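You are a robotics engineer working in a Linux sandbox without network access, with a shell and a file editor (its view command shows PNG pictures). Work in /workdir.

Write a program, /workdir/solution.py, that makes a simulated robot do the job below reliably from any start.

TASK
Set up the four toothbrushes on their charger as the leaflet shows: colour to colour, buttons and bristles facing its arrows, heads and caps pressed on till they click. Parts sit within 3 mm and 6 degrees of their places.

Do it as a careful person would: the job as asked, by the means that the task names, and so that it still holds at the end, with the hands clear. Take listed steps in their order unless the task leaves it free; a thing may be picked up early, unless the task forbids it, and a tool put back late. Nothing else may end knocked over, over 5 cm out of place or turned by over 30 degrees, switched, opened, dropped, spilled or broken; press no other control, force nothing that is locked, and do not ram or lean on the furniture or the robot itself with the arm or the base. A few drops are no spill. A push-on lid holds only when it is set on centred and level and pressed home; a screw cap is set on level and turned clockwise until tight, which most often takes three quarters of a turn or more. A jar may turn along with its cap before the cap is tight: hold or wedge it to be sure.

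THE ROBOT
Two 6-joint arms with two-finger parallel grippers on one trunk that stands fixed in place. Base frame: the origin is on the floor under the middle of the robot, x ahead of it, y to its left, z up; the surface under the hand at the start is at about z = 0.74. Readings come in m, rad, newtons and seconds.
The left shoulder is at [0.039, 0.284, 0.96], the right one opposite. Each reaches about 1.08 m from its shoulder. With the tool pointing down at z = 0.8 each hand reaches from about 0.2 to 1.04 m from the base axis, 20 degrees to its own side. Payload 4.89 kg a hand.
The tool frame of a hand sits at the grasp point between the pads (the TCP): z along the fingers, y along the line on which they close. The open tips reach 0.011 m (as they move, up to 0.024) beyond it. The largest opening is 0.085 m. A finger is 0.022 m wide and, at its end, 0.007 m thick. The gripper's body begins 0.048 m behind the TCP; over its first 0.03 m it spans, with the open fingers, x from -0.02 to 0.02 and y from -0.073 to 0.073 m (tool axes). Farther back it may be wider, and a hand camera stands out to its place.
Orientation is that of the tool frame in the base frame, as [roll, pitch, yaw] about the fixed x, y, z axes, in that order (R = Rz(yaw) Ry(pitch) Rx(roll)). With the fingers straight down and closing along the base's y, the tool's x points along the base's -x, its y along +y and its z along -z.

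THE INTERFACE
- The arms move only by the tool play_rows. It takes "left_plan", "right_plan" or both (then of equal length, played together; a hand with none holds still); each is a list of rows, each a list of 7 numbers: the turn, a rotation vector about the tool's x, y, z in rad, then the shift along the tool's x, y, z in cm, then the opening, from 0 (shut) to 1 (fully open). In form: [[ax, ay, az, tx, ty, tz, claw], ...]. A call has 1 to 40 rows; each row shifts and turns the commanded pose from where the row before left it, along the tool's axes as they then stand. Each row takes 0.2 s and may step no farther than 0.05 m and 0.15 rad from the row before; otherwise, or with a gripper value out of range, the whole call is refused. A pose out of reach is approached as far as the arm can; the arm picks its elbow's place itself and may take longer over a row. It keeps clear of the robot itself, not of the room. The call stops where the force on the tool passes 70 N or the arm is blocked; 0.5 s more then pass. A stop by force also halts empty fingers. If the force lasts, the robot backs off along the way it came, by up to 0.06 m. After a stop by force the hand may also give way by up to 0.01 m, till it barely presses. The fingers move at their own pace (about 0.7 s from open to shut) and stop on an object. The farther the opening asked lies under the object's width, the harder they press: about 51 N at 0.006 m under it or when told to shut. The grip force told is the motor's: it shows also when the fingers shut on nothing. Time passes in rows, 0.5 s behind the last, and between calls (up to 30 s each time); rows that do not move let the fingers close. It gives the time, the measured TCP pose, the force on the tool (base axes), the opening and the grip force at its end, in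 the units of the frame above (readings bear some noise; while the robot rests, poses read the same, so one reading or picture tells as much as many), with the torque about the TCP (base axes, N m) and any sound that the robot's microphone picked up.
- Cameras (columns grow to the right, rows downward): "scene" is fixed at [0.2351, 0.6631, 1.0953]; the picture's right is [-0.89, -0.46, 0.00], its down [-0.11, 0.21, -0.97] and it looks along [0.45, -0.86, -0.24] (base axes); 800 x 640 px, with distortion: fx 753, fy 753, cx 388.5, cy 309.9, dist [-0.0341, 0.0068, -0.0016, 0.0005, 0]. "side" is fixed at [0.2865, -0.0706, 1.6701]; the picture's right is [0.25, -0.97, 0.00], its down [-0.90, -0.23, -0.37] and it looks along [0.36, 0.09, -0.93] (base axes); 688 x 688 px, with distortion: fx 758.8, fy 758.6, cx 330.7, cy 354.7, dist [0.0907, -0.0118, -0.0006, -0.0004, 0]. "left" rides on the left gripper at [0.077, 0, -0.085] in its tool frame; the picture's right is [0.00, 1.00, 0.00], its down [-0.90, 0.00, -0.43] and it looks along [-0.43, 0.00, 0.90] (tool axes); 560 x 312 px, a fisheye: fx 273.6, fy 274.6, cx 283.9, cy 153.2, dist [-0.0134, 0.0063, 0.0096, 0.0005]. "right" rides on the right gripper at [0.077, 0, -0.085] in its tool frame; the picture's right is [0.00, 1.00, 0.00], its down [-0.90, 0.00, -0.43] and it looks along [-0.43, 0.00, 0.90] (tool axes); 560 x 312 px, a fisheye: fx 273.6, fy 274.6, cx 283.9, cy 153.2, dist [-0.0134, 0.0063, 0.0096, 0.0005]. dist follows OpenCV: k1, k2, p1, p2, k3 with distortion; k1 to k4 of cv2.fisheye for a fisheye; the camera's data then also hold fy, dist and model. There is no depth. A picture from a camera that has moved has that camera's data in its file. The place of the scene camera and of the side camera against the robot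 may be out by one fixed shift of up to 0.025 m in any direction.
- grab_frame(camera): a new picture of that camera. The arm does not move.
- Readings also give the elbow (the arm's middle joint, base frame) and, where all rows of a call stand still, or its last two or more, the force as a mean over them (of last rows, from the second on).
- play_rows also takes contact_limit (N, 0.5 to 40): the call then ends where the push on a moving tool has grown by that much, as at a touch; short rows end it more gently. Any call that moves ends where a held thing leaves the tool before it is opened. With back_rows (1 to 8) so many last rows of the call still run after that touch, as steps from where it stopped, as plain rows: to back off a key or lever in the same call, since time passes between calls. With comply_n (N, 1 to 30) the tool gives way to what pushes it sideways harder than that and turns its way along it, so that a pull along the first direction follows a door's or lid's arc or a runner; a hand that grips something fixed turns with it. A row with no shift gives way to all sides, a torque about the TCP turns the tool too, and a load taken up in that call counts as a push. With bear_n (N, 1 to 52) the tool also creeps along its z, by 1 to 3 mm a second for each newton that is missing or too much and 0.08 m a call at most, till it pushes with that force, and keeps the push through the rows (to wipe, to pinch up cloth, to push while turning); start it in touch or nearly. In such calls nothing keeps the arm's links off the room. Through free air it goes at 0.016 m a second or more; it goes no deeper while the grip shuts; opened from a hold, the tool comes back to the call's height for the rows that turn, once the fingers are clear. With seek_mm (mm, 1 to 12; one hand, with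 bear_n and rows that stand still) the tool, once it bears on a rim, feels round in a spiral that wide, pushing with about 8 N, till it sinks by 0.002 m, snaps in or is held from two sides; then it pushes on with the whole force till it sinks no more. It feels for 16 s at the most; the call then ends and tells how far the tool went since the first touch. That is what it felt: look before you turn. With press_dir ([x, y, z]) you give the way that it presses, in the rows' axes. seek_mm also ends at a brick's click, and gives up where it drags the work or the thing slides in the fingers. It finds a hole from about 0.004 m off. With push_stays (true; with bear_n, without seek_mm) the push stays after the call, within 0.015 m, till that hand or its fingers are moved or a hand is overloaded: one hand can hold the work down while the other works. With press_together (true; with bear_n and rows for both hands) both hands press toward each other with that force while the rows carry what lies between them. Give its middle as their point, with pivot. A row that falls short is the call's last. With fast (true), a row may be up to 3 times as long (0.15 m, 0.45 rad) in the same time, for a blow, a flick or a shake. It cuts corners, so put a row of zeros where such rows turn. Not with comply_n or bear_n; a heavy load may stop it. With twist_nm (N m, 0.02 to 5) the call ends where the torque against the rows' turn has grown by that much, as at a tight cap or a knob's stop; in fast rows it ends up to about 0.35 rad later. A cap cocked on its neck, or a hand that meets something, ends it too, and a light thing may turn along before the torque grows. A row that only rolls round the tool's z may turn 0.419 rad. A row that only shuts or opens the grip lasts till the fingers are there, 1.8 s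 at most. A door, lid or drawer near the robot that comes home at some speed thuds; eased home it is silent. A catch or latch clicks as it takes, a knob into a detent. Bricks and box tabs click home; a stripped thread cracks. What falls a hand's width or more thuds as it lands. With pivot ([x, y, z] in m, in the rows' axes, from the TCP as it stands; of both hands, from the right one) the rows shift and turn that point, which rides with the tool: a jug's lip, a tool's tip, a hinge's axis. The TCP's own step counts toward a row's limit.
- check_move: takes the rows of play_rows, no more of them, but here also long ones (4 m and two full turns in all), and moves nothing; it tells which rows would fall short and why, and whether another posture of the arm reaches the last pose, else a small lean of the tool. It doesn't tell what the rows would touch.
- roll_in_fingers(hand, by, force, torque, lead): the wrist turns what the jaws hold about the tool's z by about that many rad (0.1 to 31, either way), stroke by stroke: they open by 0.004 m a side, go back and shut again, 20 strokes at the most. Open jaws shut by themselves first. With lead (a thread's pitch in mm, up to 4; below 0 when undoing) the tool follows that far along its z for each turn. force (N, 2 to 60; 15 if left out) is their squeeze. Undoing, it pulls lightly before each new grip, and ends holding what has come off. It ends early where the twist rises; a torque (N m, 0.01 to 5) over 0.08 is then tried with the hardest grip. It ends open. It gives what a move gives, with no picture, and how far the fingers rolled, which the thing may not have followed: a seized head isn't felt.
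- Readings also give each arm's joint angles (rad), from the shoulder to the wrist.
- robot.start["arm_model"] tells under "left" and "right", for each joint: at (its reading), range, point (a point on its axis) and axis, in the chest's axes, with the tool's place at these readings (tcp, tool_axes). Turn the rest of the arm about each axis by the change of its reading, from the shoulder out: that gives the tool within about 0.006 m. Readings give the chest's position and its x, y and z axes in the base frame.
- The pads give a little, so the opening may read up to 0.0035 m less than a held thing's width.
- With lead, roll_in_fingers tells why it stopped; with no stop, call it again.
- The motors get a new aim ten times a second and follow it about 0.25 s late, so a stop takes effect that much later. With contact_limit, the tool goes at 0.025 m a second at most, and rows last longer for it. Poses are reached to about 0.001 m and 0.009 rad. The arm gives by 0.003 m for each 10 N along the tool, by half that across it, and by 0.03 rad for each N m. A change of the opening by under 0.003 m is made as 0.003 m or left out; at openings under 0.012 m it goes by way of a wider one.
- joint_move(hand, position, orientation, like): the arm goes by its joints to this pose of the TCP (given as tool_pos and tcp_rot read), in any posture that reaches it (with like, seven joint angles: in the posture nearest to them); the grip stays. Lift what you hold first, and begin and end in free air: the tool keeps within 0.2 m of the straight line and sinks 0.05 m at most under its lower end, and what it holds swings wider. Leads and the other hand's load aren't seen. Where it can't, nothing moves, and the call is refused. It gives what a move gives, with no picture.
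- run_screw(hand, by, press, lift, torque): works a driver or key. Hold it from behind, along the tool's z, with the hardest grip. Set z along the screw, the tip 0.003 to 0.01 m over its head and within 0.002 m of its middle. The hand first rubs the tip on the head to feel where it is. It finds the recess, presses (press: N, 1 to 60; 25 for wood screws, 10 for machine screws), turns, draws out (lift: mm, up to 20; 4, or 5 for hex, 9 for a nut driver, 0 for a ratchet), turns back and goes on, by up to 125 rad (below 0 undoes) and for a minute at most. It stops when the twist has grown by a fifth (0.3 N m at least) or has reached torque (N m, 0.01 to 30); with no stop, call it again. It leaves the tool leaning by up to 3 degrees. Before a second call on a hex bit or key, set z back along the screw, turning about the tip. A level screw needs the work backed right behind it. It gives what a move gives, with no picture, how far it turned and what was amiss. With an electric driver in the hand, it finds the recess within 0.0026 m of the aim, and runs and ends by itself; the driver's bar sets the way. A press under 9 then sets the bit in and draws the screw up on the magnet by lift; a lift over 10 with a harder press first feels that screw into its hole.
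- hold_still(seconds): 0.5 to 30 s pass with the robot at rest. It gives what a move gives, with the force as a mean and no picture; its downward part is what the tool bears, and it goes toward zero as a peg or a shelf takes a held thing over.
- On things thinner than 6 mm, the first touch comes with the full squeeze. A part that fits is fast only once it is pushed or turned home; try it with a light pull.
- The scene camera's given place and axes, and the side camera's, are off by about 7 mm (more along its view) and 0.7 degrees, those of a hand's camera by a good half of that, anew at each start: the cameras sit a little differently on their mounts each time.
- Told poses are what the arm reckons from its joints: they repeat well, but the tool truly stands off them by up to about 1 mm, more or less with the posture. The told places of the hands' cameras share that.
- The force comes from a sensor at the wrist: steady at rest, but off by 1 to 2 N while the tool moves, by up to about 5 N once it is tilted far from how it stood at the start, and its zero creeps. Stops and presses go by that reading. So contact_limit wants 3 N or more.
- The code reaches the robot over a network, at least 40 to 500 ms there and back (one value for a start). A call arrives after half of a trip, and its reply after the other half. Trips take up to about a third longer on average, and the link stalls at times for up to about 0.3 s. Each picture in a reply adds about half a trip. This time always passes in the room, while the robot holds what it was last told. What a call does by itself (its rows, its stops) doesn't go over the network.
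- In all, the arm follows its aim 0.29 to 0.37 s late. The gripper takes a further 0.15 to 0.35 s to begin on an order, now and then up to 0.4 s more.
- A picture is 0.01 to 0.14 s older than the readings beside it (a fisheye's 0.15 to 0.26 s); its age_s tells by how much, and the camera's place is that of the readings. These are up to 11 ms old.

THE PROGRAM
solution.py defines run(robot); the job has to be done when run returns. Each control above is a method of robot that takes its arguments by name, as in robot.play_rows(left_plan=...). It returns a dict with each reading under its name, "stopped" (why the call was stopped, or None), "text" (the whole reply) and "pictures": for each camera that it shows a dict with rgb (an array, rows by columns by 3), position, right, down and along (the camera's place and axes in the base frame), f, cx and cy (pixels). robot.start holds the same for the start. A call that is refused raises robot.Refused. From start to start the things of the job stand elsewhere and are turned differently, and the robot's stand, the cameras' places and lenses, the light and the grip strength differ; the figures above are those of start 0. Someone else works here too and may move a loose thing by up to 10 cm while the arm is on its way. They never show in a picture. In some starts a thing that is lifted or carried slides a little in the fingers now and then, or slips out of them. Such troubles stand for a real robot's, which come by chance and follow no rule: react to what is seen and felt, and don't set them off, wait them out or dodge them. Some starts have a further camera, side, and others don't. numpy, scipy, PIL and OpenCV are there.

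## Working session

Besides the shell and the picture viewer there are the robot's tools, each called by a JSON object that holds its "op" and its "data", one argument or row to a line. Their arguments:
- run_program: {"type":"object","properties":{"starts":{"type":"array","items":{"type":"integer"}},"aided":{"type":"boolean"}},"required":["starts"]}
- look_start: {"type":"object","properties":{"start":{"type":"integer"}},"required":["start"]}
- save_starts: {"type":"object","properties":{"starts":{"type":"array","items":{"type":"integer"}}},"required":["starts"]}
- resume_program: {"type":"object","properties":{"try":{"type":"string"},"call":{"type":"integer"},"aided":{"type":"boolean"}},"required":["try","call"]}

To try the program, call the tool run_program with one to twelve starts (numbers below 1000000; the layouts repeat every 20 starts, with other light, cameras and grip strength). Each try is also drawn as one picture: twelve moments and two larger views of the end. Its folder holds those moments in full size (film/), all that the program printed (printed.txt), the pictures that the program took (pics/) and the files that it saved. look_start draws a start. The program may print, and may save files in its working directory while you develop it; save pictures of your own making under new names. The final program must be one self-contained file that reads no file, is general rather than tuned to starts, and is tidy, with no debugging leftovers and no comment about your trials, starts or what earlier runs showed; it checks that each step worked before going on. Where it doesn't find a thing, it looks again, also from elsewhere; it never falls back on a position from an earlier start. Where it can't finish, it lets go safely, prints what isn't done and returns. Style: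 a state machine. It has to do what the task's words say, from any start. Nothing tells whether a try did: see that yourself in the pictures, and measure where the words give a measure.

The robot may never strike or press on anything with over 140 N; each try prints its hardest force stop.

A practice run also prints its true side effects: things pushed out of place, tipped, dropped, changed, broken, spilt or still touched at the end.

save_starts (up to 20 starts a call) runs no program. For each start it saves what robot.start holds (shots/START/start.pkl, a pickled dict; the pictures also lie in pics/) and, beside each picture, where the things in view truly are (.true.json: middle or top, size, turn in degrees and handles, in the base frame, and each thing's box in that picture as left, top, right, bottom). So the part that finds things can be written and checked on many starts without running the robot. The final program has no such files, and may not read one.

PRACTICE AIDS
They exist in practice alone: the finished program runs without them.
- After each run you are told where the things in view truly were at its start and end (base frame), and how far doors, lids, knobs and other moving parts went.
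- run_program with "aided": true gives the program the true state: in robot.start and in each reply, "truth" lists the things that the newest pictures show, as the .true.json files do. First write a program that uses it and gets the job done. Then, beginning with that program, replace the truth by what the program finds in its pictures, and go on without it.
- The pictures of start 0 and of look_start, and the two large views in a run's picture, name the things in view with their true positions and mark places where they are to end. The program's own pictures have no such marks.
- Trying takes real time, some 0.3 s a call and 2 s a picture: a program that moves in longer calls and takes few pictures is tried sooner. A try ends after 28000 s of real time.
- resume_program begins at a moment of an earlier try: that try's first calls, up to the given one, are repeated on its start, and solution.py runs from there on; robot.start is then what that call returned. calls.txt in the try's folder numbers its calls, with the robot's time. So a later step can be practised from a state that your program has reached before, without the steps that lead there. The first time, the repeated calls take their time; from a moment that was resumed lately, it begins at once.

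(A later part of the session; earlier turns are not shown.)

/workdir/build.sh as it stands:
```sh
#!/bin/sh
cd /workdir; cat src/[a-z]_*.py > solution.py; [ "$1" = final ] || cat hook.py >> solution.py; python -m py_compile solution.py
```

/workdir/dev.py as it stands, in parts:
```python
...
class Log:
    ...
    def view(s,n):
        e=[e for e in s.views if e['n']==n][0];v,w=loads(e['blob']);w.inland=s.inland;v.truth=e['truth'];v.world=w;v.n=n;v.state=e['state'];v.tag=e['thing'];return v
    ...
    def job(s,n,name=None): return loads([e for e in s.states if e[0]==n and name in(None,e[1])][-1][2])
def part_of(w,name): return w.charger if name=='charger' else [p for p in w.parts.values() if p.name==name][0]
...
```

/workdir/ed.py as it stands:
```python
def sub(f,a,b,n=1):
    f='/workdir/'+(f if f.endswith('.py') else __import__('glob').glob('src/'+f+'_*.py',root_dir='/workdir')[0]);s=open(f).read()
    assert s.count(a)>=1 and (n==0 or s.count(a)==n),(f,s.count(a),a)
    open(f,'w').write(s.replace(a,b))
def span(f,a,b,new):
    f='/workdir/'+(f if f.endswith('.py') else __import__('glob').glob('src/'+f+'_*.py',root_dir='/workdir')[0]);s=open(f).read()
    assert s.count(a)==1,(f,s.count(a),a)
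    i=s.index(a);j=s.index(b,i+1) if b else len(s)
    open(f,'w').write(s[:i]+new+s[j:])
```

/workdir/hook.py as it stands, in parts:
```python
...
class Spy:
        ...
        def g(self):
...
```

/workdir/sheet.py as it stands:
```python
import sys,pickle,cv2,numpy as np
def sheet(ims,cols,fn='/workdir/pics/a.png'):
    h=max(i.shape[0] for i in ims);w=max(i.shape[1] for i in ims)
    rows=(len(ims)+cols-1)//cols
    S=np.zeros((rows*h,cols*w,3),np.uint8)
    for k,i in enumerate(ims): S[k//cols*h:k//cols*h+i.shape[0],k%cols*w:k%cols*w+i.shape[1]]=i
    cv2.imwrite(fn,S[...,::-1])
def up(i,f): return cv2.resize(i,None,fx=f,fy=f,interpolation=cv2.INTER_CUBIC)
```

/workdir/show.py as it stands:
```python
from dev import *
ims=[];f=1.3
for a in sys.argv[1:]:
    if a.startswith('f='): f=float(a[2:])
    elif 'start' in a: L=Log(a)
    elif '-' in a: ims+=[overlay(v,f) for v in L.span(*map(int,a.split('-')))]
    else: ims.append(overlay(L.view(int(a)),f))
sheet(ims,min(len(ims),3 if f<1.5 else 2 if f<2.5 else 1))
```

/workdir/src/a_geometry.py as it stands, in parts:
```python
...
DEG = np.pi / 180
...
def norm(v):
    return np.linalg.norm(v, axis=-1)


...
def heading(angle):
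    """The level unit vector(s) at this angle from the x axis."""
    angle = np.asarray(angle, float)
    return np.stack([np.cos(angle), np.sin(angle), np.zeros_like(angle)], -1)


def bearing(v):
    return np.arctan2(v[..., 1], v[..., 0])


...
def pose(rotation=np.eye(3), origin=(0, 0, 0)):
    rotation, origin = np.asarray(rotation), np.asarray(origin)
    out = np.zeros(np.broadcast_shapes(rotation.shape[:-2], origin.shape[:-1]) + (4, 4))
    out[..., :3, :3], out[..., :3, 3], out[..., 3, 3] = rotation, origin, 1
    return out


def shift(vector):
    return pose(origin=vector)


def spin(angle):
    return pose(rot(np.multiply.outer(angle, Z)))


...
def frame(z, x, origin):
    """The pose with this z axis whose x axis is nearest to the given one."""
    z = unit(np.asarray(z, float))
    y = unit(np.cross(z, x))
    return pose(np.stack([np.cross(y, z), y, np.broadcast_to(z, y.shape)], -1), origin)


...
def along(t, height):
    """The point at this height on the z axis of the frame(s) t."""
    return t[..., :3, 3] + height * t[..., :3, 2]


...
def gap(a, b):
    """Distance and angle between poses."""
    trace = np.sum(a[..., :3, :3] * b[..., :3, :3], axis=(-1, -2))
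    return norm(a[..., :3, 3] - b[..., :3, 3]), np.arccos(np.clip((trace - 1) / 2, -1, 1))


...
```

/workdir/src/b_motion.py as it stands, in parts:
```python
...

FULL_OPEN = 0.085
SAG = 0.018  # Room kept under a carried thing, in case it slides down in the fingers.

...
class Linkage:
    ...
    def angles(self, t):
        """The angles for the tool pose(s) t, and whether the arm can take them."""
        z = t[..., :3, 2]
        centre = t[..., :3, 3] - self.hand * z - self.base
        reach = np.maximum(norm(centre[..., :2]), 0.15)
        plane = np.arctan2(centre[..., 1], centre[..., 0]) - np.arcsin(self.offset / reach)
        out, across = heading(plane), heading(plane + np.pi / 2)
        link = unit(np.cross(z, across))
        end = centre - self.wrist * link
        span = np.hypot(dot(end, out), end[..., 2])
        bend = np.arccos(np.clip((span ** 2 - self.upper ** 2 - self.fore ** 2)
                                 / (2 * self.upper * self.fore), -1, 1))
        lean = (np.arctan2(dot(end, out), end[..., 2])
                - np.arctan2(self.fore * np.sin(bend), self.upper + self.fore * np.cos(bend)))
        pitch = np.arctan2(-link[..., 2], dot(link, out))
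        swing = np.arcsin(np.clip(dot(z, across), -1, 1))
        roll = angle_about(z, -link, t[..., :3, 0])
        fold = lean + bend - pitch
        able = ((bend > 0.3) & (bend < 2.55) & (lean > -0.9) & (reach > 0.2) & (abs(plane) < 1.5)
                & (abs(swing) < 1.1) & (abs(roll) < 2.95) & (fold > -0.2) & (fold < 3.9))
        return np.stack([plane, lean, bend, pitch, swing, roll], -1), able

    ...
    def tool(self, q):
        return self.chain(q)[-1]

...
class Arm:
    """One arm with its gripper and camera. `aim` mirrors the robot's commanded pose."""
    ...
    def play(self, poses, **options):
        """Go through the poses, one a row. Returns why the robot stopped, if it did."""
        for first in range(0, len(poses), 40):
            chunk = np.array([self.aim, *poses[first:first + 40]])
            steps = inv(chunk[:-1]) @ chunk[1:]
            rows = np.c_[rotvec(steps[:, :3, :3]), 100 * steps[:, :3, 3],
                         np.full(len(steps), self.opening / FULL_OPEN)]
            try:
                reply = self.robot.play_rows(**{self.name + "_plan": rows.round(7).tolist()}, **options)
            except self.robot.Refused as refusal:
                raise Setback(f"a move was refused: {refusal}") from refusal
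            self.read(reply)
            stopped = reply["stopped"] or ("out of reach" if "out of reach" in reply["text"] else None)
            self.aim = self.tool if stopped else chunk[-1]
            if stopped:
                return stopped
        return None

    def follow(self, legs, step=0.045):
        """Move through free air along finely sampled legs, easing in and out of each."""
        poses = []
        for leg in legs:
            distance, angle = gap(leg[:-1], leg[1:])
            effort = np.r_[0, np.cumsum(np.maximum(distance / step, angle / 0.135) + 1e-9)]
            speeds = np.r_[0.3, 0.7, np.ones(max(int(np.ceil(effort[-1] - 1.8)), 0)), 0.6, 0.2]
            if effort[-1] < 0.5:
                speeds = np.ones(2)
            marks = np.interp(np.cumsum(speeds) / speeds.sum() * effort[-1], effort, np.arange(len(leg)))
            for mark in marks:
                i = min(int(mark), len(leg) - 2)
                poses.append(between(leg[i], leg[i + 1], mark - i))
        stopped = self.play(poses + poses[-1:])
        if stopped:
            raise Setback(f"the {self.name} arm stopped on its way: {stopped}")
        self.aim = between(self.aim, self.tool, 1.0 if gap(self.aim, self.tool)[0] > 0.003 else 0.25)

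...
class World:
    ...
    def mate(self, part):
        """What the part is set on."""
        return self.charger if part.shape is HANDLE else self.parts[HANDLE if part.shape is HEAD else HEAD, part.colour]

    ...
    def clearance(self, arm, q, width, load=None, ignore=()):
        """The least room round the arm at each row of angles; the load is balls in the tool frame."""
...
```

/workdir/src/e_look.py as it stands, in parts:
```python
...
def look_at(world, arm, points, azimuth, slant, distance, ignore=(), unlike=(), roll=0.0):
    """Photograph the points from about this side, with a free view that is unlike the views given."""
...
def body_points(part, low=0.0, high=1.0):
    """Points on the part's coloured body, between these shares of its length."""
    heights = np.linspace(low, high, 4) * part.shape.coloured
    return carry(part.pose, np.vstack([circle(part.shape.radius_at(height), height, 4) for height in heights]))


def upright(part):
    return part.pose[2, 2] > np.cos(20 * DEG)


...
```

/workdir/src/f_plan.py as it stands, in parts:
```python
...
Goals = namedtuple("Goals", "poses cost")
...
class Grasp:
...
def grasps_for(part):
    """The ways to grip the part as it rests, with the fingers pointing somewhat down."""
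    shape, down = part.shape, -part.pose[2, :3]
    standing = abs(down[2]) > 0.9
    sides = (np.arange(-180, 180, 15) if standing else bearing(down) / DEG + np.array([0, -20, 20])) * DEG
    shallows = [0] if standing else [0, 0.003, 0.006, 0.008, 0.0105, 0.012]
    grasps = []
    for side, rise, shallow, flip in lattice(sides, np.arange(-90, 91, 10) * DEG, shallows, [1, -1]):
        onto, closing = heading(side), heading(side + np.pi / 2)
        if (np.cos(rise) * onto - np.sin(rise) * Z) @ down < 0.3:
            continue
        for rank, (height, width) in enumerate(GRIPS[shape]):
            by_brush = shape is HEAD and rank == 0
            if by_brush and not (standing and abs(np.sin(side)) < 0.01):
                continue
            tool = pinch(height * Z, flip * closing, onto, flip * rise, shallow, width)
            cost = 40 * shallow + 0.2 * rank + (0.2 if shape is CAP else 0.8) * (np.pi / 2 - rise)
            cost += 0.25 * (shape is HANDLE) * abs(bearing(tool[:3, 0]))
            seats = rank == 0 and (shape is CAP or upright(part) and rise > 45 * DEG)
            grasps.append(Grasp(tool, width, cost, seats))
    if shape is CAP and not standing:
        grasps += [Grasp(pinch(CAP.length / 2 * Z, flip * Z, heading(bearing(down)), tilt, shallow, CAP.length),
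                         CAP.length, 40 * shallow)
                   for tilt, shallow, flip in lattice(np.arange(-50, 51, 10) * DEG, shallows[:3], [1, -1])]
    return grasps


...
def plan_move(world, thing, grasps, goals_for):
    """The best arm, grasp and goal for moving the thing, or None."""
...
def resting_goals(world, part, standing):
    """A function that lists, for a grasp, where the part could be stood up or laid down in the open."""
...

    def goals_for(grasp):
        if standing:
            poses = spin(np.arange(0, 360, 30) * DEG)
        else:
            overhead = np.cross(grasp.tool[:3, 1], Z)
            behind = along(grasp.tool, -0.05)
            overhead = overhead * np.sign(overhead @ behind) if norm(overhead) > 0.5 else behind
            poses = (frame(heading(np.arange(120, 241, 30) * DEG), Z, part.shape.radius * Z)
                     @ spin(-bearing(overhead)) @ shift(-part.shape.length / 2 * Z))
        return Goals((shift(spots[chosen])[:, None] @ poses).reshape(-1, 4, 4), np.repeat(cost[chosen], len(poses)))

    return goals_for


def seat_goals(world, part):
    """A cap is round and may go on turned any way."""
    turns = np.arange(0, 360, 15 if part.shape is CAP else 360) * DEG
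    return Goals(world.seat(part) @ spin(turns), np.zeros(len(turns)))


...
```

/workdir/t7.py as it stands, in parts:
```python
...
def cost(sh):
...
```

```bash
cd /workdir && cat > /tmp/e.py <<'E'
import sys; sys.path.insert(0,'/workdir')
from ed import *
sub('f','''    shallows = [0] if standing else [0, 0.003, 0.006, 0.008, 0.0105, 0.012]
''','''    shallows = [0] if upright(part) else [0, 0.006] if standing else [0, 0.003, 0.006, 0.008, 0.0105, 0.012]
''')
span('f','''    def goals_for(grasp):
        if standing:''','def seat_goals','''    def goals_for(grasp):
        turns = np.arange(0, 360, 30) * DEG
        if standing:
            poses = spin(turns)
        else:
            overhead = np.cross(grasp.tool[:3, 1], Z)
            behind = along(grasp.tool, -0.05)
            overhead = overhead * np.sign(overhead @ behind) if norm(overhead) > 0.5 else behind
            poses = (frame(heading(turns), Z, part.shape.radius * Z)
                     @ spin(-bearing(overhead)) @ shift(-part.shape.length / 2 * Z))
        away = 1 + poses[:, 0, 2]  # A lying part is best gripped anew with its top toward the robot.
        return Goals(np.vstack(shift(spots[chosen])[:, None] @ poses), np.add.outer(cost[chosen], away).ravel())

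    return goals_for


''')
sub('f','np.vstack(shift(spots[chosen])[:, None] @ poses), np.add','(shift(spots[chosen])[:, None] @ poses).reshape(-1, 4, 4),\n                     np.add')
E
python /tmp/e.py; cat > t19.py <<'E'
from dev import *
L=Log('010_start15');j=L.job(572,'choose');w=j.world;w.inland=L.inland;p=part_of(w,'pink cap')
for k in range(3):
    t=time.time();G=grasps_for(p);S=seat_goals(w,p)
    for nme,m in (('seat',lambda:plan_move(w,p,[g for g in G if g.seats],lambda g:S)),('stand',lambda:plan_move(w,p,G,resting_goals(w,p,True))),('lie',lambda:plan_move(w,p,G,resting_goals(w,p,False)))):
        m=m()
        if m: break
    print(nme,m and (m.arm.name,m.cost,m.grasp.tool[:3,3].round(4),(p.pose@m.grasp.tool)[:3,2].round(2),(m.goal@m.grasp.tool)[:3,2].round(2),m.goal[:3,2:].T.round(3)),time.time()-t)
    if nme=='seat' or not m: break
    p.pose=m.goal
L=Log('010_start6');j=L.job(538,'recover');w=j.world
for a in w.arms: print(a.name,a.linkage.angles(a.aim),a.aim[:3,2:].T.round(3))
v=L.view(537);a=v.world.arms[1];print(a.linkage.angles(a.aim),a.aim[:3,2:].T.round(3))
w=v.world;import dev
dev.look=lambda w,a:None
def fol(s,legs,step=0):
    for l in legs:
        q=s.linkage.angles(l)[0];print(np.c_[q,w.clearance(s,q,s.width),norm((along(l,-s.linkage.hand)-s.linkage.base)[:,:2])][::max(len(l)//8,1)].round(2));print(q[-1].round(2),l[-1][:3,2:].T.round(3))
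Arm.follow=fol
part=part_of(w,'pink cap');mate=w.mate(part)
look_at(w,a,np.vstack([body_points(part,0,.8),body_points(mate,.5,.9)]),-140*DEG,55*DEG,.2,[part,mate],[v])
E
./py t19.py
```

```text
lie ('left', 3.4781923160476538, array([-0.014 , -0.0037,  0.0019]), array([ 0.62, -0.17, -0.77]), array([-0.77, -0.  , -0.64]), array([[-1.   ,  0.   ,  0.   ],
       [ 0.656,  0.2  ,  0.762]])) 2.1278717517852783
seat ('left', 2.1059027157097963, array([-0.0213, -0.0057,  0.0265]), array([ 0.64, -0.  , -0.77]), array([-0.74,  0.19, -0.64]), array([[ 0.006,  0.008,  1.   ],
       [ 0.421, -0.091,  0.92 ]])) 1.1308479309082031
left (array([-0.78112061,  0.91381316,  0.62560564,  0.87071639, -0.00283446,  0.00721413]), True) [[-0.545  0.536 -0.644]
 [ 0.397 -0.104  0.999]]
right (array([-0.67196189, -0.88894508,  2.39992301,  0.34854882,  0.75676693, -2.02800313]), True) [[ 0.233  0.692 -0.683]
 [ 0.322 -0.244  1.052]]
(array([ 0.58171846, -0.62288987,  2.42041645, -0.57979111, -0.08071274,  0.12227733]), True) [[ 0.501  0.233 -0.834]
 [ 0.289 -0.132  1.07 ]]
[[ 0.58 -0.62  2.42 -0.58 -0.08  0.12  0.02  0.26]
 [ 0.58 -0.63  2.41 -0.58 -0.08  0.12  0.02  0.26]
 [ 0.58 -0.63  2.39 -0.58 -0.08  0.12  0.03  0.26]
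 [ 0.58 -0.63  2.38 -0.58 -0.08  0.12  0.03  0.26]
 [ 0.58 -0.63  2.36 -0.58 -0.08  0.12  0.03  0.26]
 [ 0.58 -0.64  2.35 -0.58 -0.08  0.12  0.03  0.26]
 [ 0.58 -0.64  2.33 -0.58 -0.08  0.12  0.03  0.26]
 [ 0.58 -0.64  2.32 -0.58 -0.08  0.12  0.03  0.26]
 [ 0.58 -0.65  2.31 -0.58 -0.08  0.12  0.03  0.26]
 [ 0.58 -0.65  2.29 -0.58 -0.08  0.12  0.03  0.26]]
[ 0.58 -0.65  2.29 -0.58 -0.08  0.12] [[ 0.501  0.233 -0.834]
 [ 0.289 -0.132  1.123]]
[[ 0.58 -0.65  2.29 -0.58 -0.08  0.12  0.03  0.26]
 [ 0.42 -0.68  2.31 -0.46  0.03 -0.15  0.03  0.25]
 [ 0.26 -0.71  2.32 -0.34  0.13 -0.42  0.03  0.25]
 [ 0.1  -0.74  2.33 -0.22  0.24 -0.7   0.03  0.24]
 [-0.06 -0.77  2.35 -0.11  0.34 -0.97  0.04  0.24]
 [-0.22 -0.8   2.36  0.01  0.45 -1.24  0.04  0.23]
 [-0.38 -0.83  2.37  0.13  0.56 -1.52  0.04  0.22]
 [-0.53 -0.86  2.39  0.25  0.66 -1.79  0.03  0.21]
 [-0.69 -0.9   2.4   0.37  0.77 -2.06  0.03  0.2 ]]
[-0.71 -0.9   2.4   0.38  0.78 -2.08] [[ 0.256  0.704 -0.662]
 [ 0.325 -0.246  1.053]]
```

```bash
cd /workdir && cat > /tmp/e.py <<'E'
import sys; sys.path.insert(0,'/workdir')
from ed import *
sub('b','(lean > -0.9) & (reach > 0.2)','(lean > -0.8) & (reach > 0.21)')
sub('b','''        stopped = self.play(poses + poses[-1:])
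        if stopped:
''','''        stopped = self.play(poses + poses[-1:])
        if stopped and (stopped != OUT_OF_REACH or gap(self.tool, poses[-1])[0] > 0.01):
''')
sub('b','''("out of reach" if "out of reach" in reply["text"] else None)''','''(OUT_OF_REACH if OUT_OF_REACH in reply["text"] else None)''')
sub('b','''FULL_OPEN = 0.085
''','''OUT_OF_REACH = "out of reach"
FULL_OPEN = 0.085
''')
E
python /tmp/e.py && ./build.sh
```

```text
(no output)
```

{"op": "run_program", "data": {
  "starts": [7,8,9,10,11,12,13,17,18,19,35],
  "aided": true
}}

```text
start 7: the program ran to its end; ended at 1152 s after 517 calls; force stops 0; side effects: none; picture: runs/011_start7/film.png
truly, at the start (base frame, m): family charger middle [0.549, -0.044, 0.767], turned 29.0 degrees; blue toothbrush handle middle [0.735, 0.1, 0.82], turned -66.0 degrees; orange toothbrush handle middle [0.635, 0.101, 0.82], turned -131.0 degrees; green toothbrush handle middle [0.786, 0.179, 0.82], turned -41.0 degrees; pink toothbrush handle middle [0.686, 0.18, 0.82], turned -106.0 degrees; blue brush head middle [0.731, -0.29, 0.785], turned -121.0 degrees; blue brush cap middle [0.848, -0.146, 0.762], turned 94.0 degrees; orange brush head middle [0.64, -0.379, 0.785], turned -56.0 degrees; orange brush cap middle [0.751, -0.106, 0.762], turned 8.0 degrees; green brush head middle [0.641, -0.289, 0.785], turned -81.0 degrees; green brush cap middle [0.856, -0.013, 0.762], turned 95.0 degrees; pink brush head middle [0.73, -0.38, 0.785], turned -141.0 degrees; pink brush cap middle [0.808, -0.276, 0.762], turned -26.0 degrees; toothbrush board middle [0.733, -0.1, 0.751], turned -91.0 degrees
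truly, at the end (base frame, m): family charger middle [0.475, -0.099, 0.759], turned -90.0 degrees; blue toothbrush handle middle [0.48, -0.009, 0.826], turned -90.0 degrees; orange toothbrush handle middle [0.48, -0.069, 0.826], turned -90.0 degrees; green toothbrush handle middle [0.481, -0.129, 0.826], turned -90.0 degrees; pink toothbrush handle middle [0.482, -0.19, 0.826], turned -89.0 degrees; blue brush head middle [0.48, -0.009, 0.913], turned -90.0 degrees; blue brush cap middle [0.48, -0.009, 0.936], turned 16.0 degrees; orange brush head middle [0.48, -0.069, 0.913], turned -89.0 degrees; orange brush cap middle [0.48, -0.069, 0.936], turned 14.0 degrees; green brush head middle [0.482, -0.129, 0.913], turned -90.0 degrees; green brush cap middle [0.482, -0.129, 0.936], turned 15.0 degrees; pink brush head middle [0.482, -0.19, 0.913], turned -89.0 degrees; pink brush cap middle [0.482, -0.19, 0.936], turned 4.0 degrees
truly, parts that move: entrance handle turns from 0 (shut) to 35 (open) degrees: -0 at the start, -0 to -0 on the way, -0 at the end
setbacks 0 open []

start 8: the program ran to its end; ended at 1101 s after 495 calls; force stops 0; side effects: none; picture: runs/011_start8/film.png
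truly, at the start (base frame, m): family charger middle [0.505, 0.027, 0.768], turned 20.0 degrees; blue toothbrush handle middle [0.683, 0.152, 0.82], turned -66.0 degrees; orange toothbrush handle middle [0.583, 0.153, 0.82], turned -131.0 degrees; green toothbrush handle middle [0.735, 0.231, 0.82], turned -41.0 degrees; pink toothbrush handle middle [0.635, 0.233, 0.82], turned -106.0 degrees; blue brush head middle [0.676, -0.238, 0.785], turned -121.0 degrees; blue brush cap middle [0.793, -0.076, 0.762], turned -89.0 degrees; orange brush head middle [0.585, -0.327, 0.785], turned -56.0 degrees; orange brush cap middle [0.709, -0.084, 0.762], turned -171.0 degrees; green brush head middle [0.586, -0.237, 0.785], turned -81.0 degrees; green brush cap middle [0.78, 0.071, 0.762], turned -53.0 degrees; pink brush head middle [0.675, -0.328, 0.785], turned -141.0 degrees; pink brush cap middle [0.746, -0.155, 0.762], turned 11.0 degrees; toothbrush board middle [0.68, -0.048, 0.751], turned -91.0 degrees; toothbrush leaflet middle [0.977, 0.002, 0.873], turned -87.0 degrees
truly, at the end (base frame, m): family charger middle [0.415, -0.04, 0.759], turned -90.0 degrees; blue toothbrush handle middle [0.421, 0.05, 0.826], turned -90.0 degrees; orange toothbrush handle middle [0.422, -0.01, 0.826], turned -90.0 degrees; green toothbrush handle middle [0.421, -0.07, 0.826], turned -90.0 degrees; pink toothbrush handle middle [0.421, -0.13, 0.826], turned -90.0 degrees; blue brush head middle [0.421, 0.05, 0.913], turned -90.0 degrees; blue brush cap middle [0.421, 0.05, 0.936], turned 0.0 degrees; orange brush head middle [0.422, -0.01, 0.913], turned -90.0 degrees; orange brush cap middle [0.422, -0.01, 0.936], turned -15.0 degrees; green brush head middle [0.421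, -0.07, 0.913], turned -90.0 degrees; green brush cap middle [0.421, -0.07, 0.936], turned -4.0 degrees; pink brush head middle [0.421, -0.13, 0.913], turned -90.0 degrees; pink brush cap middle [0.421, -0.13, 0.936], turned 9.0 degrees
truly, parts that move: entrance handle turns from 0 (shut) to 35 (open) degrees: -0 at the start, -0 to -0 on the way, -0 at the end
setbacks 0 open []

start 9: the program ran to its end; ended at 1232 s after 535 calls; force stops 0; side effects: none; picture: runs/011_start9/film.png
truly, at the start (base frame, m): family charger middle [0.447, 0.029, 0.768], turned 29.0 degrees; blue toothbrush handle middle [0.632, 0.231, 0.82], turned -67.0 degrees; orange toothbrush handle middle [0.532, 0.234, 0.82], turned -132.0 degrees; green toothbrush handle middle [0.685, 0.309, 0.82], turned -42.0 degrees; pink toothbrush handle middle [0.585, 0.312, 0.82], turned -107.0 degrees; blue brush head middle [0.618, -0.159, 0.785], turned -122.0 degrees; blue brush cap middle [0.733, -0.039, 0.762], turned 31.0 degrees; orange brush head middle [0.524, -0.246, 0.785], turned -57.0 degrees; orange brush cap middle [0.759, 0.169, 0.762], turned -146.0 degrees; green brush head middle [0.528, -0.156, 0.785], turned -82.0 degrees; green brush cap middle [0.709, -0.159, 0.762], turned -77.0 degrees; pink brush head middle [0.614, -0.249, 0.785], turned -142.0 degrees; pink brush cap middle [0.681, 0.152, 0.762], turned 149.0 degrees; entrance handle middle [0.987, 0.545, 1.06], turned to -0.0 degrees (shut 0.0, open 35.0); toothbrush board middle [0.625, 0.031, 0.751], turned -92.0 degrees; toothbrush leaflet middle [0.921, -0.004, 0.873], turned -88.0 degrees
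truly, at the end (base frame, m): family charger middle [0.354, -0.001, 0.759], turned -90.0 degrees; blue toothbrush handle middle [0.36, 0.089, 0.826], turned -91.0 degrees; orange toothbrush handle middle [0.36, 0.029, 0.826], turned -91.0 degrees; green toothbrush handle middle [0.359, -0.031, 0.826], turned -89.0 degrees; pink toothbrush handle middle [0.359, -0.091, 0.826], turned -90.0 degrees; blue brush head middle [0.36, 0.09, 0.913], turned -90.0 degrees; blue brush cap middle [0.36, 0.09, 0.936], turned 46.0 degrees; orange brush head middle [0.36, 0.029, 0.913], turned -90.0 degrees; orange brush cap middle [0.36, 0.029, 0.936], turned -1.0 degrees; green brush head middle [0.359, -0.031, 0.913], turned -90.0 degrees; green brush cap middle [0.359, -0.031, 0.936], turned -1.0 degrees; pink brush head middle [0.359, -0.091, 0.913], turned -90.0 degrees; pink brush cap middle [0.359, -0.091, 0.936], turned 15.0 degrees
truly, parts that move: entrance handle turns from 0 (shut) to 35 (open) degrees: -0 at the start, -0 to -0 on the way, -0 at the end
setbacks 1 open []

start 10: the program ran to its end; ended at 1119 s after 525 calls; force stops 0; side effects: none; picture: runs/011_start10/film.png
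truly, at the start (base frame, m): family charger middle [0.474, -0.005, 0.769], turned -33.0 degrees; blue toothbrush handle middle [0.638, 0.214, 0.82], turned -67.0 degrees; orange toothbrush handle middle [0.538, 0.218, 0.82], turned -132.0 degrees; green toothbrush handle middle [0.69, 0.292, 0.82], turned -42.0 degrees; pink toothbrush handle middle [0.591, 0.296, 0.82], turned -107.0 degrees; blue brush head middle [0.623, -0.175, 0.785], turned -122.0 degrees; blue brush cap middle [0.791, 0.229, 0.762], turned -2.0 degrees; orange brush head middle [0.53, -0.262, 0.785], turned -57.0 degrees; orange brush cap middle [0.686, 0.183, 0.762], turned -128.0 degrees; green brush head middle [0.533, -0.172, 0.785], turned -82.0 degrees; green brush cap middle [0.722, -0.001, 0.762], turned -134.0 degrees; pink brush head middle [0.62, -0.265, 0.785], turned -142.0 degrees; pink brush cap middle [0.677, -0.195, 0.762], turned -37.0 degrees; toothbrush board middle [0.63, 0.015, 0.751], turned -92.0 degrees; entrance handle middle [0.987, 0.545, 1.06], turned to -0.0 degrees (shut 0.0, open 35.0); toothbrush leaflet middle [0.925, 0.0, 0.873], turned -90.0 degrees
truly, at the end (base frame, m): family charger middle [0.374, 0.021, 0.759], turned -90.0 degrees; blue toothbrush handle middle [0.379, 0.111, 0.826], turned -90.0 degrees; orange toothbrush handle middle [0.38, 0.051, 0.826], turned -90.0 degrees; green toothbrush handle middle [0.38, -0.009, 0.826], turned -91.0 degrees; pink toothbrush handle middle [0.379, -0.068, 0.826], turned -89.0 degrees; blue brush head middle [0.38, 0.111, 0.913], turned -90.0 degrees; blue brush cap middle [0.38, 0.111, 0.936], turned -5.0 degrees; orange brush head middle [0.38, 0.051, 0.913], turned -90.0 degrees; orange brush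 cap middle [0.38, 0.051, 0.936], turned 0.0 degrees; green brush head middle [0.38, -0.009, 0.913], turned -90.0 degrees; green brush cap middle [0.38, -0.009, 0.936], turned -142.0 degrees; pink brush head middle [0.379, -0.068, 0.913], turned -90.0 degrees; pink brush cap middle [0.379, -0.068, 0.937], turned 0.0 degrees
truly, parts that move: entrance handle turns from 0 (shut) to 35 (open) degrees: -0 at the start, -0 to -0 on the way, -0 at the end
setbacks 1 open []

start 11: the program ran to its end; ended at 1141 s after 478 calls; force stops 0; side effects: none; picture: runs/011_start11/film.png
truly, at the start (base frame, m): family charger middle [0.655, -0.03, 0.769], turned -174.0 degrees; blue toothbrush handle middle [0.781, 0.084, 0.82], turned -65.0 degrees; orange toothbrush handle middle [0.681, 0.084, 0.82], turned -130.0 degrees; green toothbrush handle middle [0.832, 0.163, 0.82], turned -40.0 degrees; pink toothbrush handle middle [0.732, 0.164, 0.82], turned -105.0 degrees; blue brush head middle [0.778, -0.306, 0.785], turned -120.0 degrees; blue brush cap middle [0.919, 0.0, 0.762], turned 65.0 degrees; orange brush head middle [0.688, -0.396, 0.785], turned -55.0 degrees; orange brush cap middle [0.891, -0.199, 0.762], turned -144.0 degrees; green brush head middle [0.688, -0.306, 0.785], turned -80.0 degrees; green brush cap middle [0.862, -0.3, 0.762], turned 128.0 degrees; pink brush head middle [0.778, -0.396, 0.785], turned -140.0 degrees; pink brush cap middle [0.824, -0.128, 0.762], turned -80.0 degrees; toothbrush board middle [0.78, -0.116, 0.751], turned -90.0 degrees
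truly, at the end (base frame, m): family charger middle [0.573, 0.222, 0.759], turned -91.0 degrees; blue toothbrush handle middle [0.582, 0.311, 0.826], turned -92.0 degrees; orange toothbrush handle middle [0.58, 0.252, 0.826], turned -90.0 degrees; green toothbrush handle middle [0.579, 0.192, 0.826], turned -91.0 degrees; pink toothbrush handle middle [0.578, 0.131, 0.826], turned -92.0 degrees; blue brush head middle [0.778, -0.306, 0.785], turned -120.0 degrees; blue brush cap middle [0.919, -0.001, 0.762], turned -30.0 degrees; orange brush head middle [0.662, 0.127, 0.757], turned 48.0 degrees; orange brush cap middle [0.891, -0.198, 0.762], turned 118.0 degrees; green brush head middle [0.666, 0.004, 0.757], turned 142.0 degrees; green brush cap middle [0.863, -0.3, 0.762], turned 34.0 degrees; pink brush head middle [0.778, -0.396, 0.785], turned -140.0 degrees; pink brush cap middle [0.824, -0.128, 0.762], turned 12.0 degrees
truly, parts that move: entrance handle turns from 0 (shut) to 35 (open) degrees: -0 at the start, -0 to -0 on the way, -0 at the end
setbacks 10 open ['blue head', 'orange head', 'green head', 'pink head', 'blue cap', 'orange cap', 'green cap', 'pink cap']

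start 12: the program ran to its end; ended at 1874 s after 762 calls; force stops 0; side effects: none; picture: runs/011_start12/film.png
truly, at the start (base frame, m): family charger middle [0.622, -0.169, 0.769], turned -170.0 degrees; blue toothbrush handle middle [0.74, 0.1, 0.82], turned -65.0 degrees; orange toothbrush handle middle [0.64, 0.1, 0.82], turned -130.0 degrees; green toothbrush handle middle [0.79, 0.18, 0.82], turned -40.0 degrees; pink toothbrush handle middle [0.69, 0.18, 0.82], turned -105.0 degrees; blue brush head middle [0.74, -0.29, 0.785], turned -120.0 degrees; blue brush cap middle [0.746, -0.028, 0.762], turned 6.0 degrees; orange brush head middle [0.65, -0.38, 0.785], turned -55.0 degrees; orange brush cap middle [0.885, -0.095, 0.762], turned -72.0 degrees; green brush head middle [0.65, -0.29, 0.785], turned -80.0 degrees; green brush cap middle [0.82, 0.059, 0.762], turned 30.0 degrees; pink brush head middle [0.74, -0.38, 0.785], turned -140.0 degrees; pink brush cap middle [0.807, 0.119, 0.762], turned -167.0 degrees; toothbrush board middle [0.74, -0.1, 0.751], turned -90.0 degrees
truly, at the end (base frame, m): family charger middle [0.475, -0.1, 0.759], turned -90.0 degrees; blue toothbrush handle middle [0.48, -0.01, 0.826], turned -91.0 degrees; orange toothbrush handle middle [0.481, -0.071, 0.826], turned -90.0 degrees; green toothbrush handle middle [0.48, -0.131, 0.826], turned -90.0 degrees; pink toothbrush handle middle [0.481, -0.191, 0.826], turned -90.0 degrees; blue brush head middle [0.48, -0.01, 0.913], turned -90.0 degrees; blue brush cap middle [0.48, -0.01, 0.936], turned 0.0 degrees; orange brush head middle [0.481, -0.071, 0.913], turned -90.0 degrees; orange brush cap middle [0.481, -0.071, 0.936],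 turned -1.0 degrees; green brush head middle [0.481, -0.131, 0.913], turned -90.0 degrees; green brush cap middle [0.481, -0.131, 0.936], turned 16.0 degrees; pink brush head middle [0.481, -0.191, 0.913], turned -90.0 degrees; pink brush cap middle [0.521, 0.24, 0.752], turned -1.0 degrees
truly, parts that move: entrance handle turns from 0 (shut) to 35 (open) degrees: -0 at the start, -0 to -0 on the way, -0 at the end
setbacks 0 open ['pink cap']

start 13: the program ran to its end; ended at 1500 s after 606 calls; force stops 0; side effects: none; picture: runs/011_start13/film.png
truly, at the start (base frame, m): family charger middle [0.593, -0.015, 0.766], turned -71.0 degrees; blue toothbrush handle middle [0.79, 0.2, 0.82], turned -65.0 degrees; orange toothbrush handle middle [0.69, 0.2, 0.82], turned -130.0 degrees; green toothbrush handle middle [0.84, 0.28, 0.82], turned -40.0 degrees; pink toothbrush handle middle [0.74, 0.28, 0.82], turned -105.0 degrees; blue brush head middle [0.79, -0.19, 0.785], turned -120.0 degrees; blue brush cap middle [0.841, -0.227, 0.762], turned 75.0 degrees; orange brush head middle [0.7, -0.28, 0.785], turned -55.0 degrees; orange brush cap middle [0.931, -0.15, 0.762], turned 88.0 degrees; green brush head middle [0.7, -0.19, 0.785], turned -80.0 degrees; green brush cap middle [0.898, 0.2, 0.762], turned 161.0 degrees; pink brush head middle [0.79, -0.28, 0.785], turned -140.0 degrees; pink brush cap middle [0.926, 0.078, 0.762], turned 30.0 degrees; toothbrush board middle [0.79, 0.0, 0.751], turned -90.0 degrees
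truly, at the end (base frame, m): family charger middle [0.538, 0.001, 0.759], turned -89.0 degrees; blue toothbrush handle middle [0.543, 0.092, 0.826], turned -89.0 degrees; orange toothbrush handle middle [0.544, 0.031, 0.826], turned -89.0 degrees; green toothbrush handle middle [0.545, -0.029, 0.826], turned -90.0 degrees; pink toothbrush handle middle [0.547, -0.088, 0.826], turned -88.0 degrees; blue brush head middle [0.543, 0.092, 0.913], turned -89.0 degrees; blue brush cap middle [0.844, -0.156, 0.766], turned -121.0 degrees; orange brush head middle [0.544, 0.031, 0.913], turned -89.0 degrees; orange brush cap middle [0.544, 0.031, 0.936], turned -28.0 degrees; green brush head middle [0.545, -0.029, 0.913], turned -89.0 degrees; green brush cap middle [0.545, -0.029, 0.936], turned 16.0 degrees; pink brush head middle [0.547, -0.088, 0.913], turned -89.0 degrees; pink brush cap middle [0.547, -0.088, 0.936], turned -179.0 degrees
truly, parts that move: entrance handle turns from 0 (shut) to 35 (open) degrees: -0 at the start, -0 to -0 on the way, -0 at the end
setbacks 3 open ['blue cap']

start 17: the program ran to its end; ended at 1162 s after 530 calls; force stops 0; side effects: none; picture: runs/011_start17/film.png
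truly, at the start (base frame, m): family charger middle [0.571, -0.032, 0.769], turned -10.0 degrees; blue toothbrush handle middle [0.683, 0.214, 0.82], turned -64.0 degrees; orange toothbrush handle middle [0.583, 0.213, 0.82], turned -129.0 degrees; green toothbrush handle middle [0.732, 0.295, 0.82], turned -39.0 degrees; pink toothbrush handle middle [0.632, 0.294, 0.82], turned -104.0 degrees; blue brush head middle [0.688, -0.176, 0.785], turned -119.0 degrees; blue brush cap middle [0.782, 0.182, 0.762], turned 52.0 degrees; orange brush head middle [0.599, -0.267, 0.785], turned -54.0 degrees; orange brush cap middle [0.749, -0.19, 0.762], turned -26.0 degrees; green brush head middle [0.598, -0.177, 0.785], turned -79.0 degrees; green brush cap middle [0.71, 0.089, 0.762], turned 143.0 degrees; pink brush head middle [0.689, -0.266, 0.785], turned -139.0 degrees; pink brush cap middle [0.82, 0.063, 0.762], turned -15.0 degrees; toothbrush board middle [0.686, 0.014, 0.751], turned -89.0 degrees
truly, at the end (base frame, m): family charger middle [0.434, 0.0, 0.759], turned -90.0 degrees; blue toothbrush handle middle [0.441, 0.09, 0.826], turned -89.0 degrees; orange toothbrush handle middle [0.44, 0.03, 0.826], turned -90.0 degrees; green toothbrush handle middle [0.441, -0.03, 0.826], turned -90.0 degrees; pink toothbrush handle middle [0.44, -0.091, 0.826], turned -90.0 degrees; blue brush head middle [0.441, 0.09, 0.913], turned -89.0 degrees; blue brush cap middle [0.44, 0.09, 0.936], turned 0.0 degrees; orange brush head middle [0.44, 0.03, 0.913], turned -90.0 degrees; orange brush cap middle [0.441, 0.03, 0.936], turned 0.0 degrees; green brush head middle [0.44, -0.03, 0.913], turned -90.0 degrees; green brush cap middle [0.44, -0.03, 0.936], turned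 9.0 degrees; pink brush head middle [0.44, -0.091, 0.913], turned -90.0 degrees; pink brush cap middle [0.441, -0.091, 0.936], turned -7.0 degrees
truly, parts that move: entrance handle turns from 0 (shut) to 35 (open) degrees: -0 at the start, -0 to -0 on the way, -0 at the end
setbacks 0 open []

start 18: the program ran to its end; ended at 1498 s after 589 calls; force stops 0; side effects: none; picture: runs/011_start18/film.png
truly, at the start (base frame, m): family charger middle [0.529, -0.027, 0.769], turned 157.0 degrees; blue toothbrush handle middle [0.685, 0.167, 0.82], turned -65.0 degrees; orange toothbrush handle middle [0.585, 0.167, 0.82], turned -130.0 degrees; green toothbrush handle middle [0.734, 0.248, 0.82], turned -40.0 degrees; pink toothbrush handle middle [0.634, 0.247, 0.82], turned -105.0 degrees; blue brush head middle [0.686, -0.223, 0.785], turned -120.0 degrees; blue brush cap middle [0.805, -0.08, 0.762], turned 135.0 degrees; orange brush head middle [0.596, -0.313, 0.785], turned -55.0 degrees; orange brush cap middle [0.731, -0.071, 0.762], turned -161.0 degrees; green brush head middle [0.596, -0.223, 0.785], turned -80.0 degrees; green brush cap middle [0.793, -0.158, 0.762], turned 71.0 degrees; pink brush head middle [0.686, -0.313, 0.785], turned -140.0 degrees; pink brush cap middle [0.748, 0.155, 0.762], turned 137.0 degrees; toothbrush board middle [0.685, -0.033, 0.751], turned -90.0 degrees
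truly, at the end (base frame, m): family charger middle [0.434, -0.04, 0.759], turned -90.0 degrees; blue toothbrush handle middle [0.44, 0.05, 0.826], turned -90.0 degrees; orange toothbrush handle middle [0.44, -0.009, 0.826], turned -90.0 degrees; green toothbrush handle middle [0.44, -0.07, 0.826], turned -87.0 degrees; pink toothbrush handle middle [0.439, -0.13, 0.826], turned -90.0 degrees; blue brush head middle [0.44, 0.05, 0.913], turned -90.0 degrees; blue brush cap middle [0.44, 0.05, 0.936], turned 0.0 degrees; orange brush head middle [0.44, -0.009, 0.913], turned -90.0 degrees; orange brush cap middle [0.44, -0.009, 0.936], turned -16.0 degrees; green brush head middle [0.44, -0.07, 0.913], turned -90.0 degrees; green brush cap middle [0.44, -0.07, 0.936], turned 1.0 degrees; pink brush head middle [0.439, -0.13, 0.913], turned -89.0 degrees; pink brush cap middle [0.44, -0.13, 0.936], turned -4.0 degrees
truly, parts that move: entrance handle turns from 0 (shut) to 35 (open) degrees: -0 at the start, -0 to -0 on the way, -0 at the end
setbacks 2 open []

start 19: the program ran to its end; ended at 1622 s after 654 calls; force stops 1, the hardest at 70 N; side effects: none; picture: runs/011_start19/film.png
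truly, at the start (base frame, m): family charger middle [0.52, -0.138, 0.768], turned -1.0 degrees; blue toothbrush handle middle [0.684, 0.088, 0.82], turned -65.0 degrees; orange toothbrush handle middle [0.584, 0.087, 0.82], turned -130.0 degrees; green toothbrush handle middle [0.734, 0.168, 0.82], turned -40.0 degrees; pink toothbrush handle middle [0.634, 0.168, 0.82], turned -105.0 degrees; blue brush head middle [0.686, -0.302, 0.785], turned -120.0 degrees; blue brush cap middle [0.764, 0.065, 0.762], turned -20.0 degrees; orange brush head middle [0.596, -0.393, 0.785], turned -55.0 degrees; orange brush cap middle [0.804, -0.197, 0.762], turned 73.0 degrees; green brush head middle [0.596, -0.303, 0.785], turned -80.0 degrees; green brush cap middle [0.749, -0.157, 0.762], turned -21.0 degrees; pink brush head middle [0.686, -0.392, 0.785], turned -140.0 degrees; pink brush cap middle [0.796, -0.261, 0.762], turned -23.0 degrees; toothbrush board middle [0.685, -0.112, 0.751], turned -90.0 degrees
truly, at the end (base frame, m): family charger middle [0.434, -0.12, 0.759], turned -90.0 degrees; blue toothbrush handle middle [0.44, -0.03, 0.826], turned -90.0 degrees; orange toothbrush handle middle [0.44, -0.09, 0.826], turned -90.0 degrees; green toothbrush handle middle [0.44, -0.15, 0.826], turned -90.0 degrees; pink toothbrush handle middle [0.44, -0.21, 0.826], turned -90.0 degrees; blue brush head middle [0.644, -0.228, 0.757], turned -4.0 degrees; blue brush cap middle [0.764, 0.065, 0.762], turned 180.0 degrees; orange brush head middle [0.44, -0.09, 0.913], turned -90.0 degrees; orange brush cap middle [0.44, -0.09, 0.936], turned 30.0 degrees; green brush head middle [0.44, -0.15, 0.913], turned -90.0 degrees; green brush cap middle [0.44, -0.15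, 0.936], turned 10.0 degrees; pink brush head middle [0.44, -0.21, 0.913], turned -90.0 degrees; pink brush cap middle [0.44, -0.21, 0.936], turned 2.0 degrees
truly, parts that move: entrance handle turns from 0 (shut) to 35 (open) degrees: -0 at the start, -0 to -0 on the way, -0 at the end
setbacks 3 open ['blue head', 'blue cap']

start 35: the program ran to its end; ended at 1446 s after 514 calls; force stops 0; side effects: none; picture: runs/011_start35/film.png
truly, at the start (base frame, m): family charger middle [0.556, -0.007, 0.769], turned -34.0 degrees; blue toothbrush handle middle [0.689, 0.162, 0.82], turned -70.0 degrees; orange toothbrush handle middle [0.589, 0.17, 0.82], turned -135.0 degrees; green toothbrush handle middle [0.745, 0.238, 0.82], turned -45.0 degrees; pink toothbrush handle middle [0.645, 0.246, 0.82], turned -110.0 degrees; blue brush head middle [0.657, -0.226, 0.785], turned -125.0 degrees; blue brush cap middle [0.719, -0.029, 0.762], turned 68.0 degrees; orange brush head middle [0.561, -0.309, 0.785], turned -60.0 degrees; orange brush cap middle [0.704, -0.235, 0.762], turned 123.0 degrees; green brush head middle [0.568, -0.219, 0.785], turned -85.0 degrees; green brush cap middle [0.833, 0.17, 0.762], turned -45.0 degrees; pink brush head middle [0.65, -0.316, 0.785], turned -145.0 degrees; pink brush cap middle [0.859, 0.046, 0.756], turned -26.0 degrees; toothbrush board middle [0.673, -0.037, 0.751], turned -95.0 degrees
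truly, at the end (base frame, m): family charger middle [0.415, -0.001, 0.759], turned -90.0 degrees; blue toothbrush handle middle [0.421, 0.09, 0.826], turned -92.0 degrees; orange toothbrush handle middle [0.421, 0.03, 0.826], turned -90.0 degrees; green toothbrush handle middle [0.421, -0.031, 0.826], turned -90.0 degrees; pink toothbrush handle middle [0.421, -0.09, 0.826], turned -90.0 degrees; blue brush head middle [0.421, 0.09, 0.913], turned -90.0 degrees; blue brush cap middle [0.421, 0.09, 0.936], turned 15.0 degrees; orange brush head middle [0.421, 0.03, 0.913], turned -90.0 degrees; orange brush cap middle [0.421, 0.03, 0.936], turned 0.0 degrees; green brush head middle [0.421, -0.031, 0.913], turned -90.0 degrees; green brush cap middle [0.421, -0.031, 0.936], turned -11.0 degrees; pink brush head middle [0.422, -0.09, 0.913], turned -90.0 degrees; pink brush cap middle [0.422, -0.09, 0.936], turned 165.0 degrees
truly, parts that move: entrance handle turns from 0 (shut) to 35 (open) degrees: -0 at the start, -0 to -0 on the way, -0 at the end
setbacks 0 open []
```

```bash
cd /workdir && python summ.py 011 | awk '!(/no room yet/ && seen[$NF $(NF-1)]++>1)'
```

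```text
== 011_start10 [525 1119s] END setbacks 1
    [39 68s] NOTE calibrate: the left camera's pictures of the charger disagree
== 011_start11 [478 1141s] END setbacks 10
    [162 387s] NOTE pick: the left arm stopped on its way: stopped in row 6 (left hand): the held thing left the tool; the commanded pose is now the measu
    set_down [164 393s]       left z 0.9157 F [  3. -17.  24.] w 0.0048   
    [169 406s] NOTE set_down: the pink handle does not show in the fingers
    recover [170 408s]       left z 0.9164 F [ 1. -9. 26.] w 0.0048   
    [263 631s] NOTE plan_part: no clear way for the right arm
    [264 633s] NOTE survey: no clear way for the right arm
    [332 802s] NOTE line_up: the left camera finds no place to look from
    [356 858s] NOTE line_up: the left camera finds no place to look from
    [382 918s] NOTE line_up: the left camera finds no place to look from
    [406 974s] NOTE line_up: the left camera finds no place to look from
    line_up [430 1028s]       right z 0.9488 F [ 0. -0.  0.] w 0.0 stopped in row 9 (right hand): the held  thud 
    [430 1028s] NOTE line_up: the right arm stopped on its way: stopped in row 9 (right hand): the held thing left the tool; the commanded pose is now the
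    [460 1070s] MISFOUND orange handle [0.5774 0.252 0.8279] tilt 0.2 yaw -90.6 | err [-2.6 -0. 1.9] T 0 -90.0
    line_up [472 1120s]       right z 0.9528 F [ 1. -0.  0.] w 0.0 stopped in row 12 (right hand): the held thud 
    [472 1120s] NOTE line_up: the right arm stopped on its way: stopped in row 12 (right hand): the held thing left the tool; the commanded pose is now th
    [478 1141s] NOTE Not done: blue head, orange head, green head, pink head, blue cap, orange cap, green cap, pink cap
== 011_start12 [762 1874s] END setbacks 0
    [762 1874s] NOTE Not done: pink cap
== 011_start13 [606 1500s] END setbacks 3
    [59 154s] NOTE set_down: the right arm stopped on its way: stopped in row 6 (right hand): the held thing left the tool; the commanded pose is now the 
    line_up [363 902s]       right z 0.9949 F [0. 0. 1.] w 0.0 stopped in row 11 (right hand): the held thud 
    [363 902s] NOTE line_up: the right arm stopped on its way: stopped in row 11 (right hand): the held thing left the tool; the commanded pose is now the
    [461 1138s] NOTE set_down: the right arm stopped on its way: stopped in row 4 (right hand): the held thing left the tool; the commanded pose is now th
    [525 1291s] NOTE plan_part: there is no room yet to grip the blue cap
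    [565 1392s] NOTE plan_part: there is no room yet to grip the blue cap
    [606 1500s] NOTE Not done: blue cap
== 011_start17 [530 1162s] END setbacks 0
== 011_start18 [589 1498s] END setbacks 2
    [357 929s] NOTE pick: the left arm stopped on its way: stopped in row 6 (left hand): the held thing left the tool; the commanded pose is now the measu
    [445 1150s] NOTE press: the right arm stopped on its way: out of reach
== 011_start19 [654 1622s] END setbacks 3
    [289 746s] NOTE line_up: the right arm stopped on its way: stopped in row 5 (right hand): the held thing left the tool; the commanded pose is now the 
    line_up [331 843s]       right z 0.9629 F [-0. -0.  0.] w 0.0 stopped in row 8 (right hand): the held  thud 
    [331 843s] NOTE line_up: the right arm stopped on its way: stopped in row 8 (right hand): the held thing left the tool; the commanded pose is now the 
    [407 1019s] NOTE pick: the grip on the blue head is 0.0 mm wide
    [418 1046s] NOTE pick: the grip on the blue head is 0.0 mm wide
    [429 1074s] NOTE pick: the grip on the blue head is 0.0 mm wide
    [440 1101s] NOTE pick: the grip on the blue head is 0.0 mm wide
    [451 1129s] NOTE pick: the grip on the blue head is 0.0 mm wide
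    [464 1160s] NOTE set_down: the right arm stopped on its way: stopped in row 6 (right hand): the held thing left the tool; the commanded pose is now th
    [503 1252s] NOTE pick: the grip on the blue head is 0.0 mm wide
    [514 1280s] NOTE pick: the grip on the blue head is 0.0 mm wide
    [525 1308s] NOTE pick: the grip on the blue head is 0.0 mm wide
    [536 1335s] NOTE pick: the grip on the blue head is 0.0 mm wide
    [547 1363s] NOTE pick: the grip on the blue head is 0.0 mm wide
    [654 1622s] NOTE Not done: blue head, blue cap
== 011_start35 [514 1446s] END setbacks 0
== 011_start7 [517 1152s] END setbacks 0
== 011_start8 [495 1101s] END setbacks 0
== 011_start9 [535 1232s] END setbacks 1
    [158 385s] NOTE pick: the left arm stopped on its way: stopped in row 7 (left hand): the held thing left the tool; the commanded pose is now the measu
```

```bash
cd /workdir && ./seg 011_start11 50 56 200 | grep -v fit; ./seg 011_start11 153 176 170 | grep -v "fit measure"; ./seg 011_start11 258 266 150 | grep -v fit;  ./seg 011_start11 322 333 200| grep -v fit; ./py show.py f=1.1 011_start11 158-169 263
```

```text
[51 102s] identify cpu 8 
[51 102s] choose cpu 34 None
[51 102s] plan_charger cpu 34 
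[51 102s] pick cpu 34 charger [ 0.6551 -0.0308  0.7696] tilt 0.2 yaw -173.7 | err [ 0.1 -0.8  0.6] T 0 -174.0
[51 102s]    plan right stage cost 1.93 w 0.039 at [ 0.  0. 43.] pick z [-0. -0. -1.] x [-0.11  0.99 -0.  ] place z [ 0.  0. -1.] x [-1.  0.  0.] [ 0.52  -0.12   0.783]
[156 375s] pick cpu 76 pink handle [ 0.5197 -0.2093  0.8263] tilt 0.1 yaw -84.9 | err [-0.3 -0.3  0.3] T 0 -84.0
[156 375s]    plan left seat cost 0.79 w 0.028 at [  0.   0. 111.] pick z [-0. -0. -1.] x [-1.   -0.09  0.  ] place z [-0. -0. -1.] x [-1.  0.  0.] [ 0.519 -0.209  0.867]
[158 379s]    fit pick [0.51] moved 0.1 0.0 pink handle [ 0.5196 -0.2092  0.8263] tilt 0.1 yaw -84.9 | err [-0.4 -0.2  0.3] T 0 -84.0
[162 387s]       left z 0.9156 F [ 0.  0. -1.] w 0.0044 stopped in row 6 (left hand): the held t  
[162 387s] SETBACK the left arm stopped on its way: stopped in row 6 (left hand): the held thing left the tool; the commanded pose is now the measured one
[162 387s]    NOTE pick: the left arm stopped on its way: stopped in row 6 (left hand): the held thing left the tool; the commanded pose is now the measured one
[162 387s] recover cpu 76 
[163 388s] set_down cpu 76 
[164 393s]       left z 0.9157 F [  3. -17.  24.] w 0.0048   
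[169 406s] SETBACK the pink handle does not show in the fingers
[169 406s]    NOTE set_down: the pink handle does not show in the fingers
[169 406s] recover cpu 77 
[170 408s]       left z 0.9164 F [ 1. -9. 26.] w 0.0048   
[171 409s]       left z 0.9147 F [ 2. -1. -1.] w 0.0044 stopped in row 3 (left hand): the force   
[173 413s] survey cpu 77 
[263 631s] choose cpu 121 blue handle [0.5823 0.3109 0.8261] tilt 0.0 yaw -91.2 | err [ 0.3 -0.1  0.1] T 0 -92.0
[263 631s] plan_part cpu 121 green handle [0.8318 0.1629 0.8204] tilt 0.1 yaw 90.1 | err [-0.2 -0.1  0.4] T 0 -40.0
[263 631s] SETBACK no clear way for the right arm
[263 631s]    NOTE plan_part: no clear way for the right arm
[263 631s] recover cpu 121 
[263 631s] survey cpu 121 
[264 633s] SETBACK no clear way for the right arm
[264 633s]    NOTE survey: no clear way for the right arm
[264 633s] recover cpu 121 
[264 633s] survey cpu 121 
[324 782s] pick cpu 157 orange head [ 0.6874 -0.396   0.7851] tilt 0.0 yaw -54.4 | err [-0.6 -0.   0.1] T 0 -55.0
[324 782s]    plan right seat cost 0.40 w 0.01 at [-0. -0. 65.] pick z [-0.  0. -1.] x [-0.81 -0.58  0.  ] place z [ 0.  0. -1.] x [-1.    0.02 -0.  ] [0.579 0.251 0.945]
[331 797s] line_up cpu 158 
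[332 802s] SETBACK the left camera finds no place to look from
[332 802s]    NOTE line_up: the left camera finds no place to look from
[332 802s] recover cpu 160 
[333 806s] set_down cpu 160 
```

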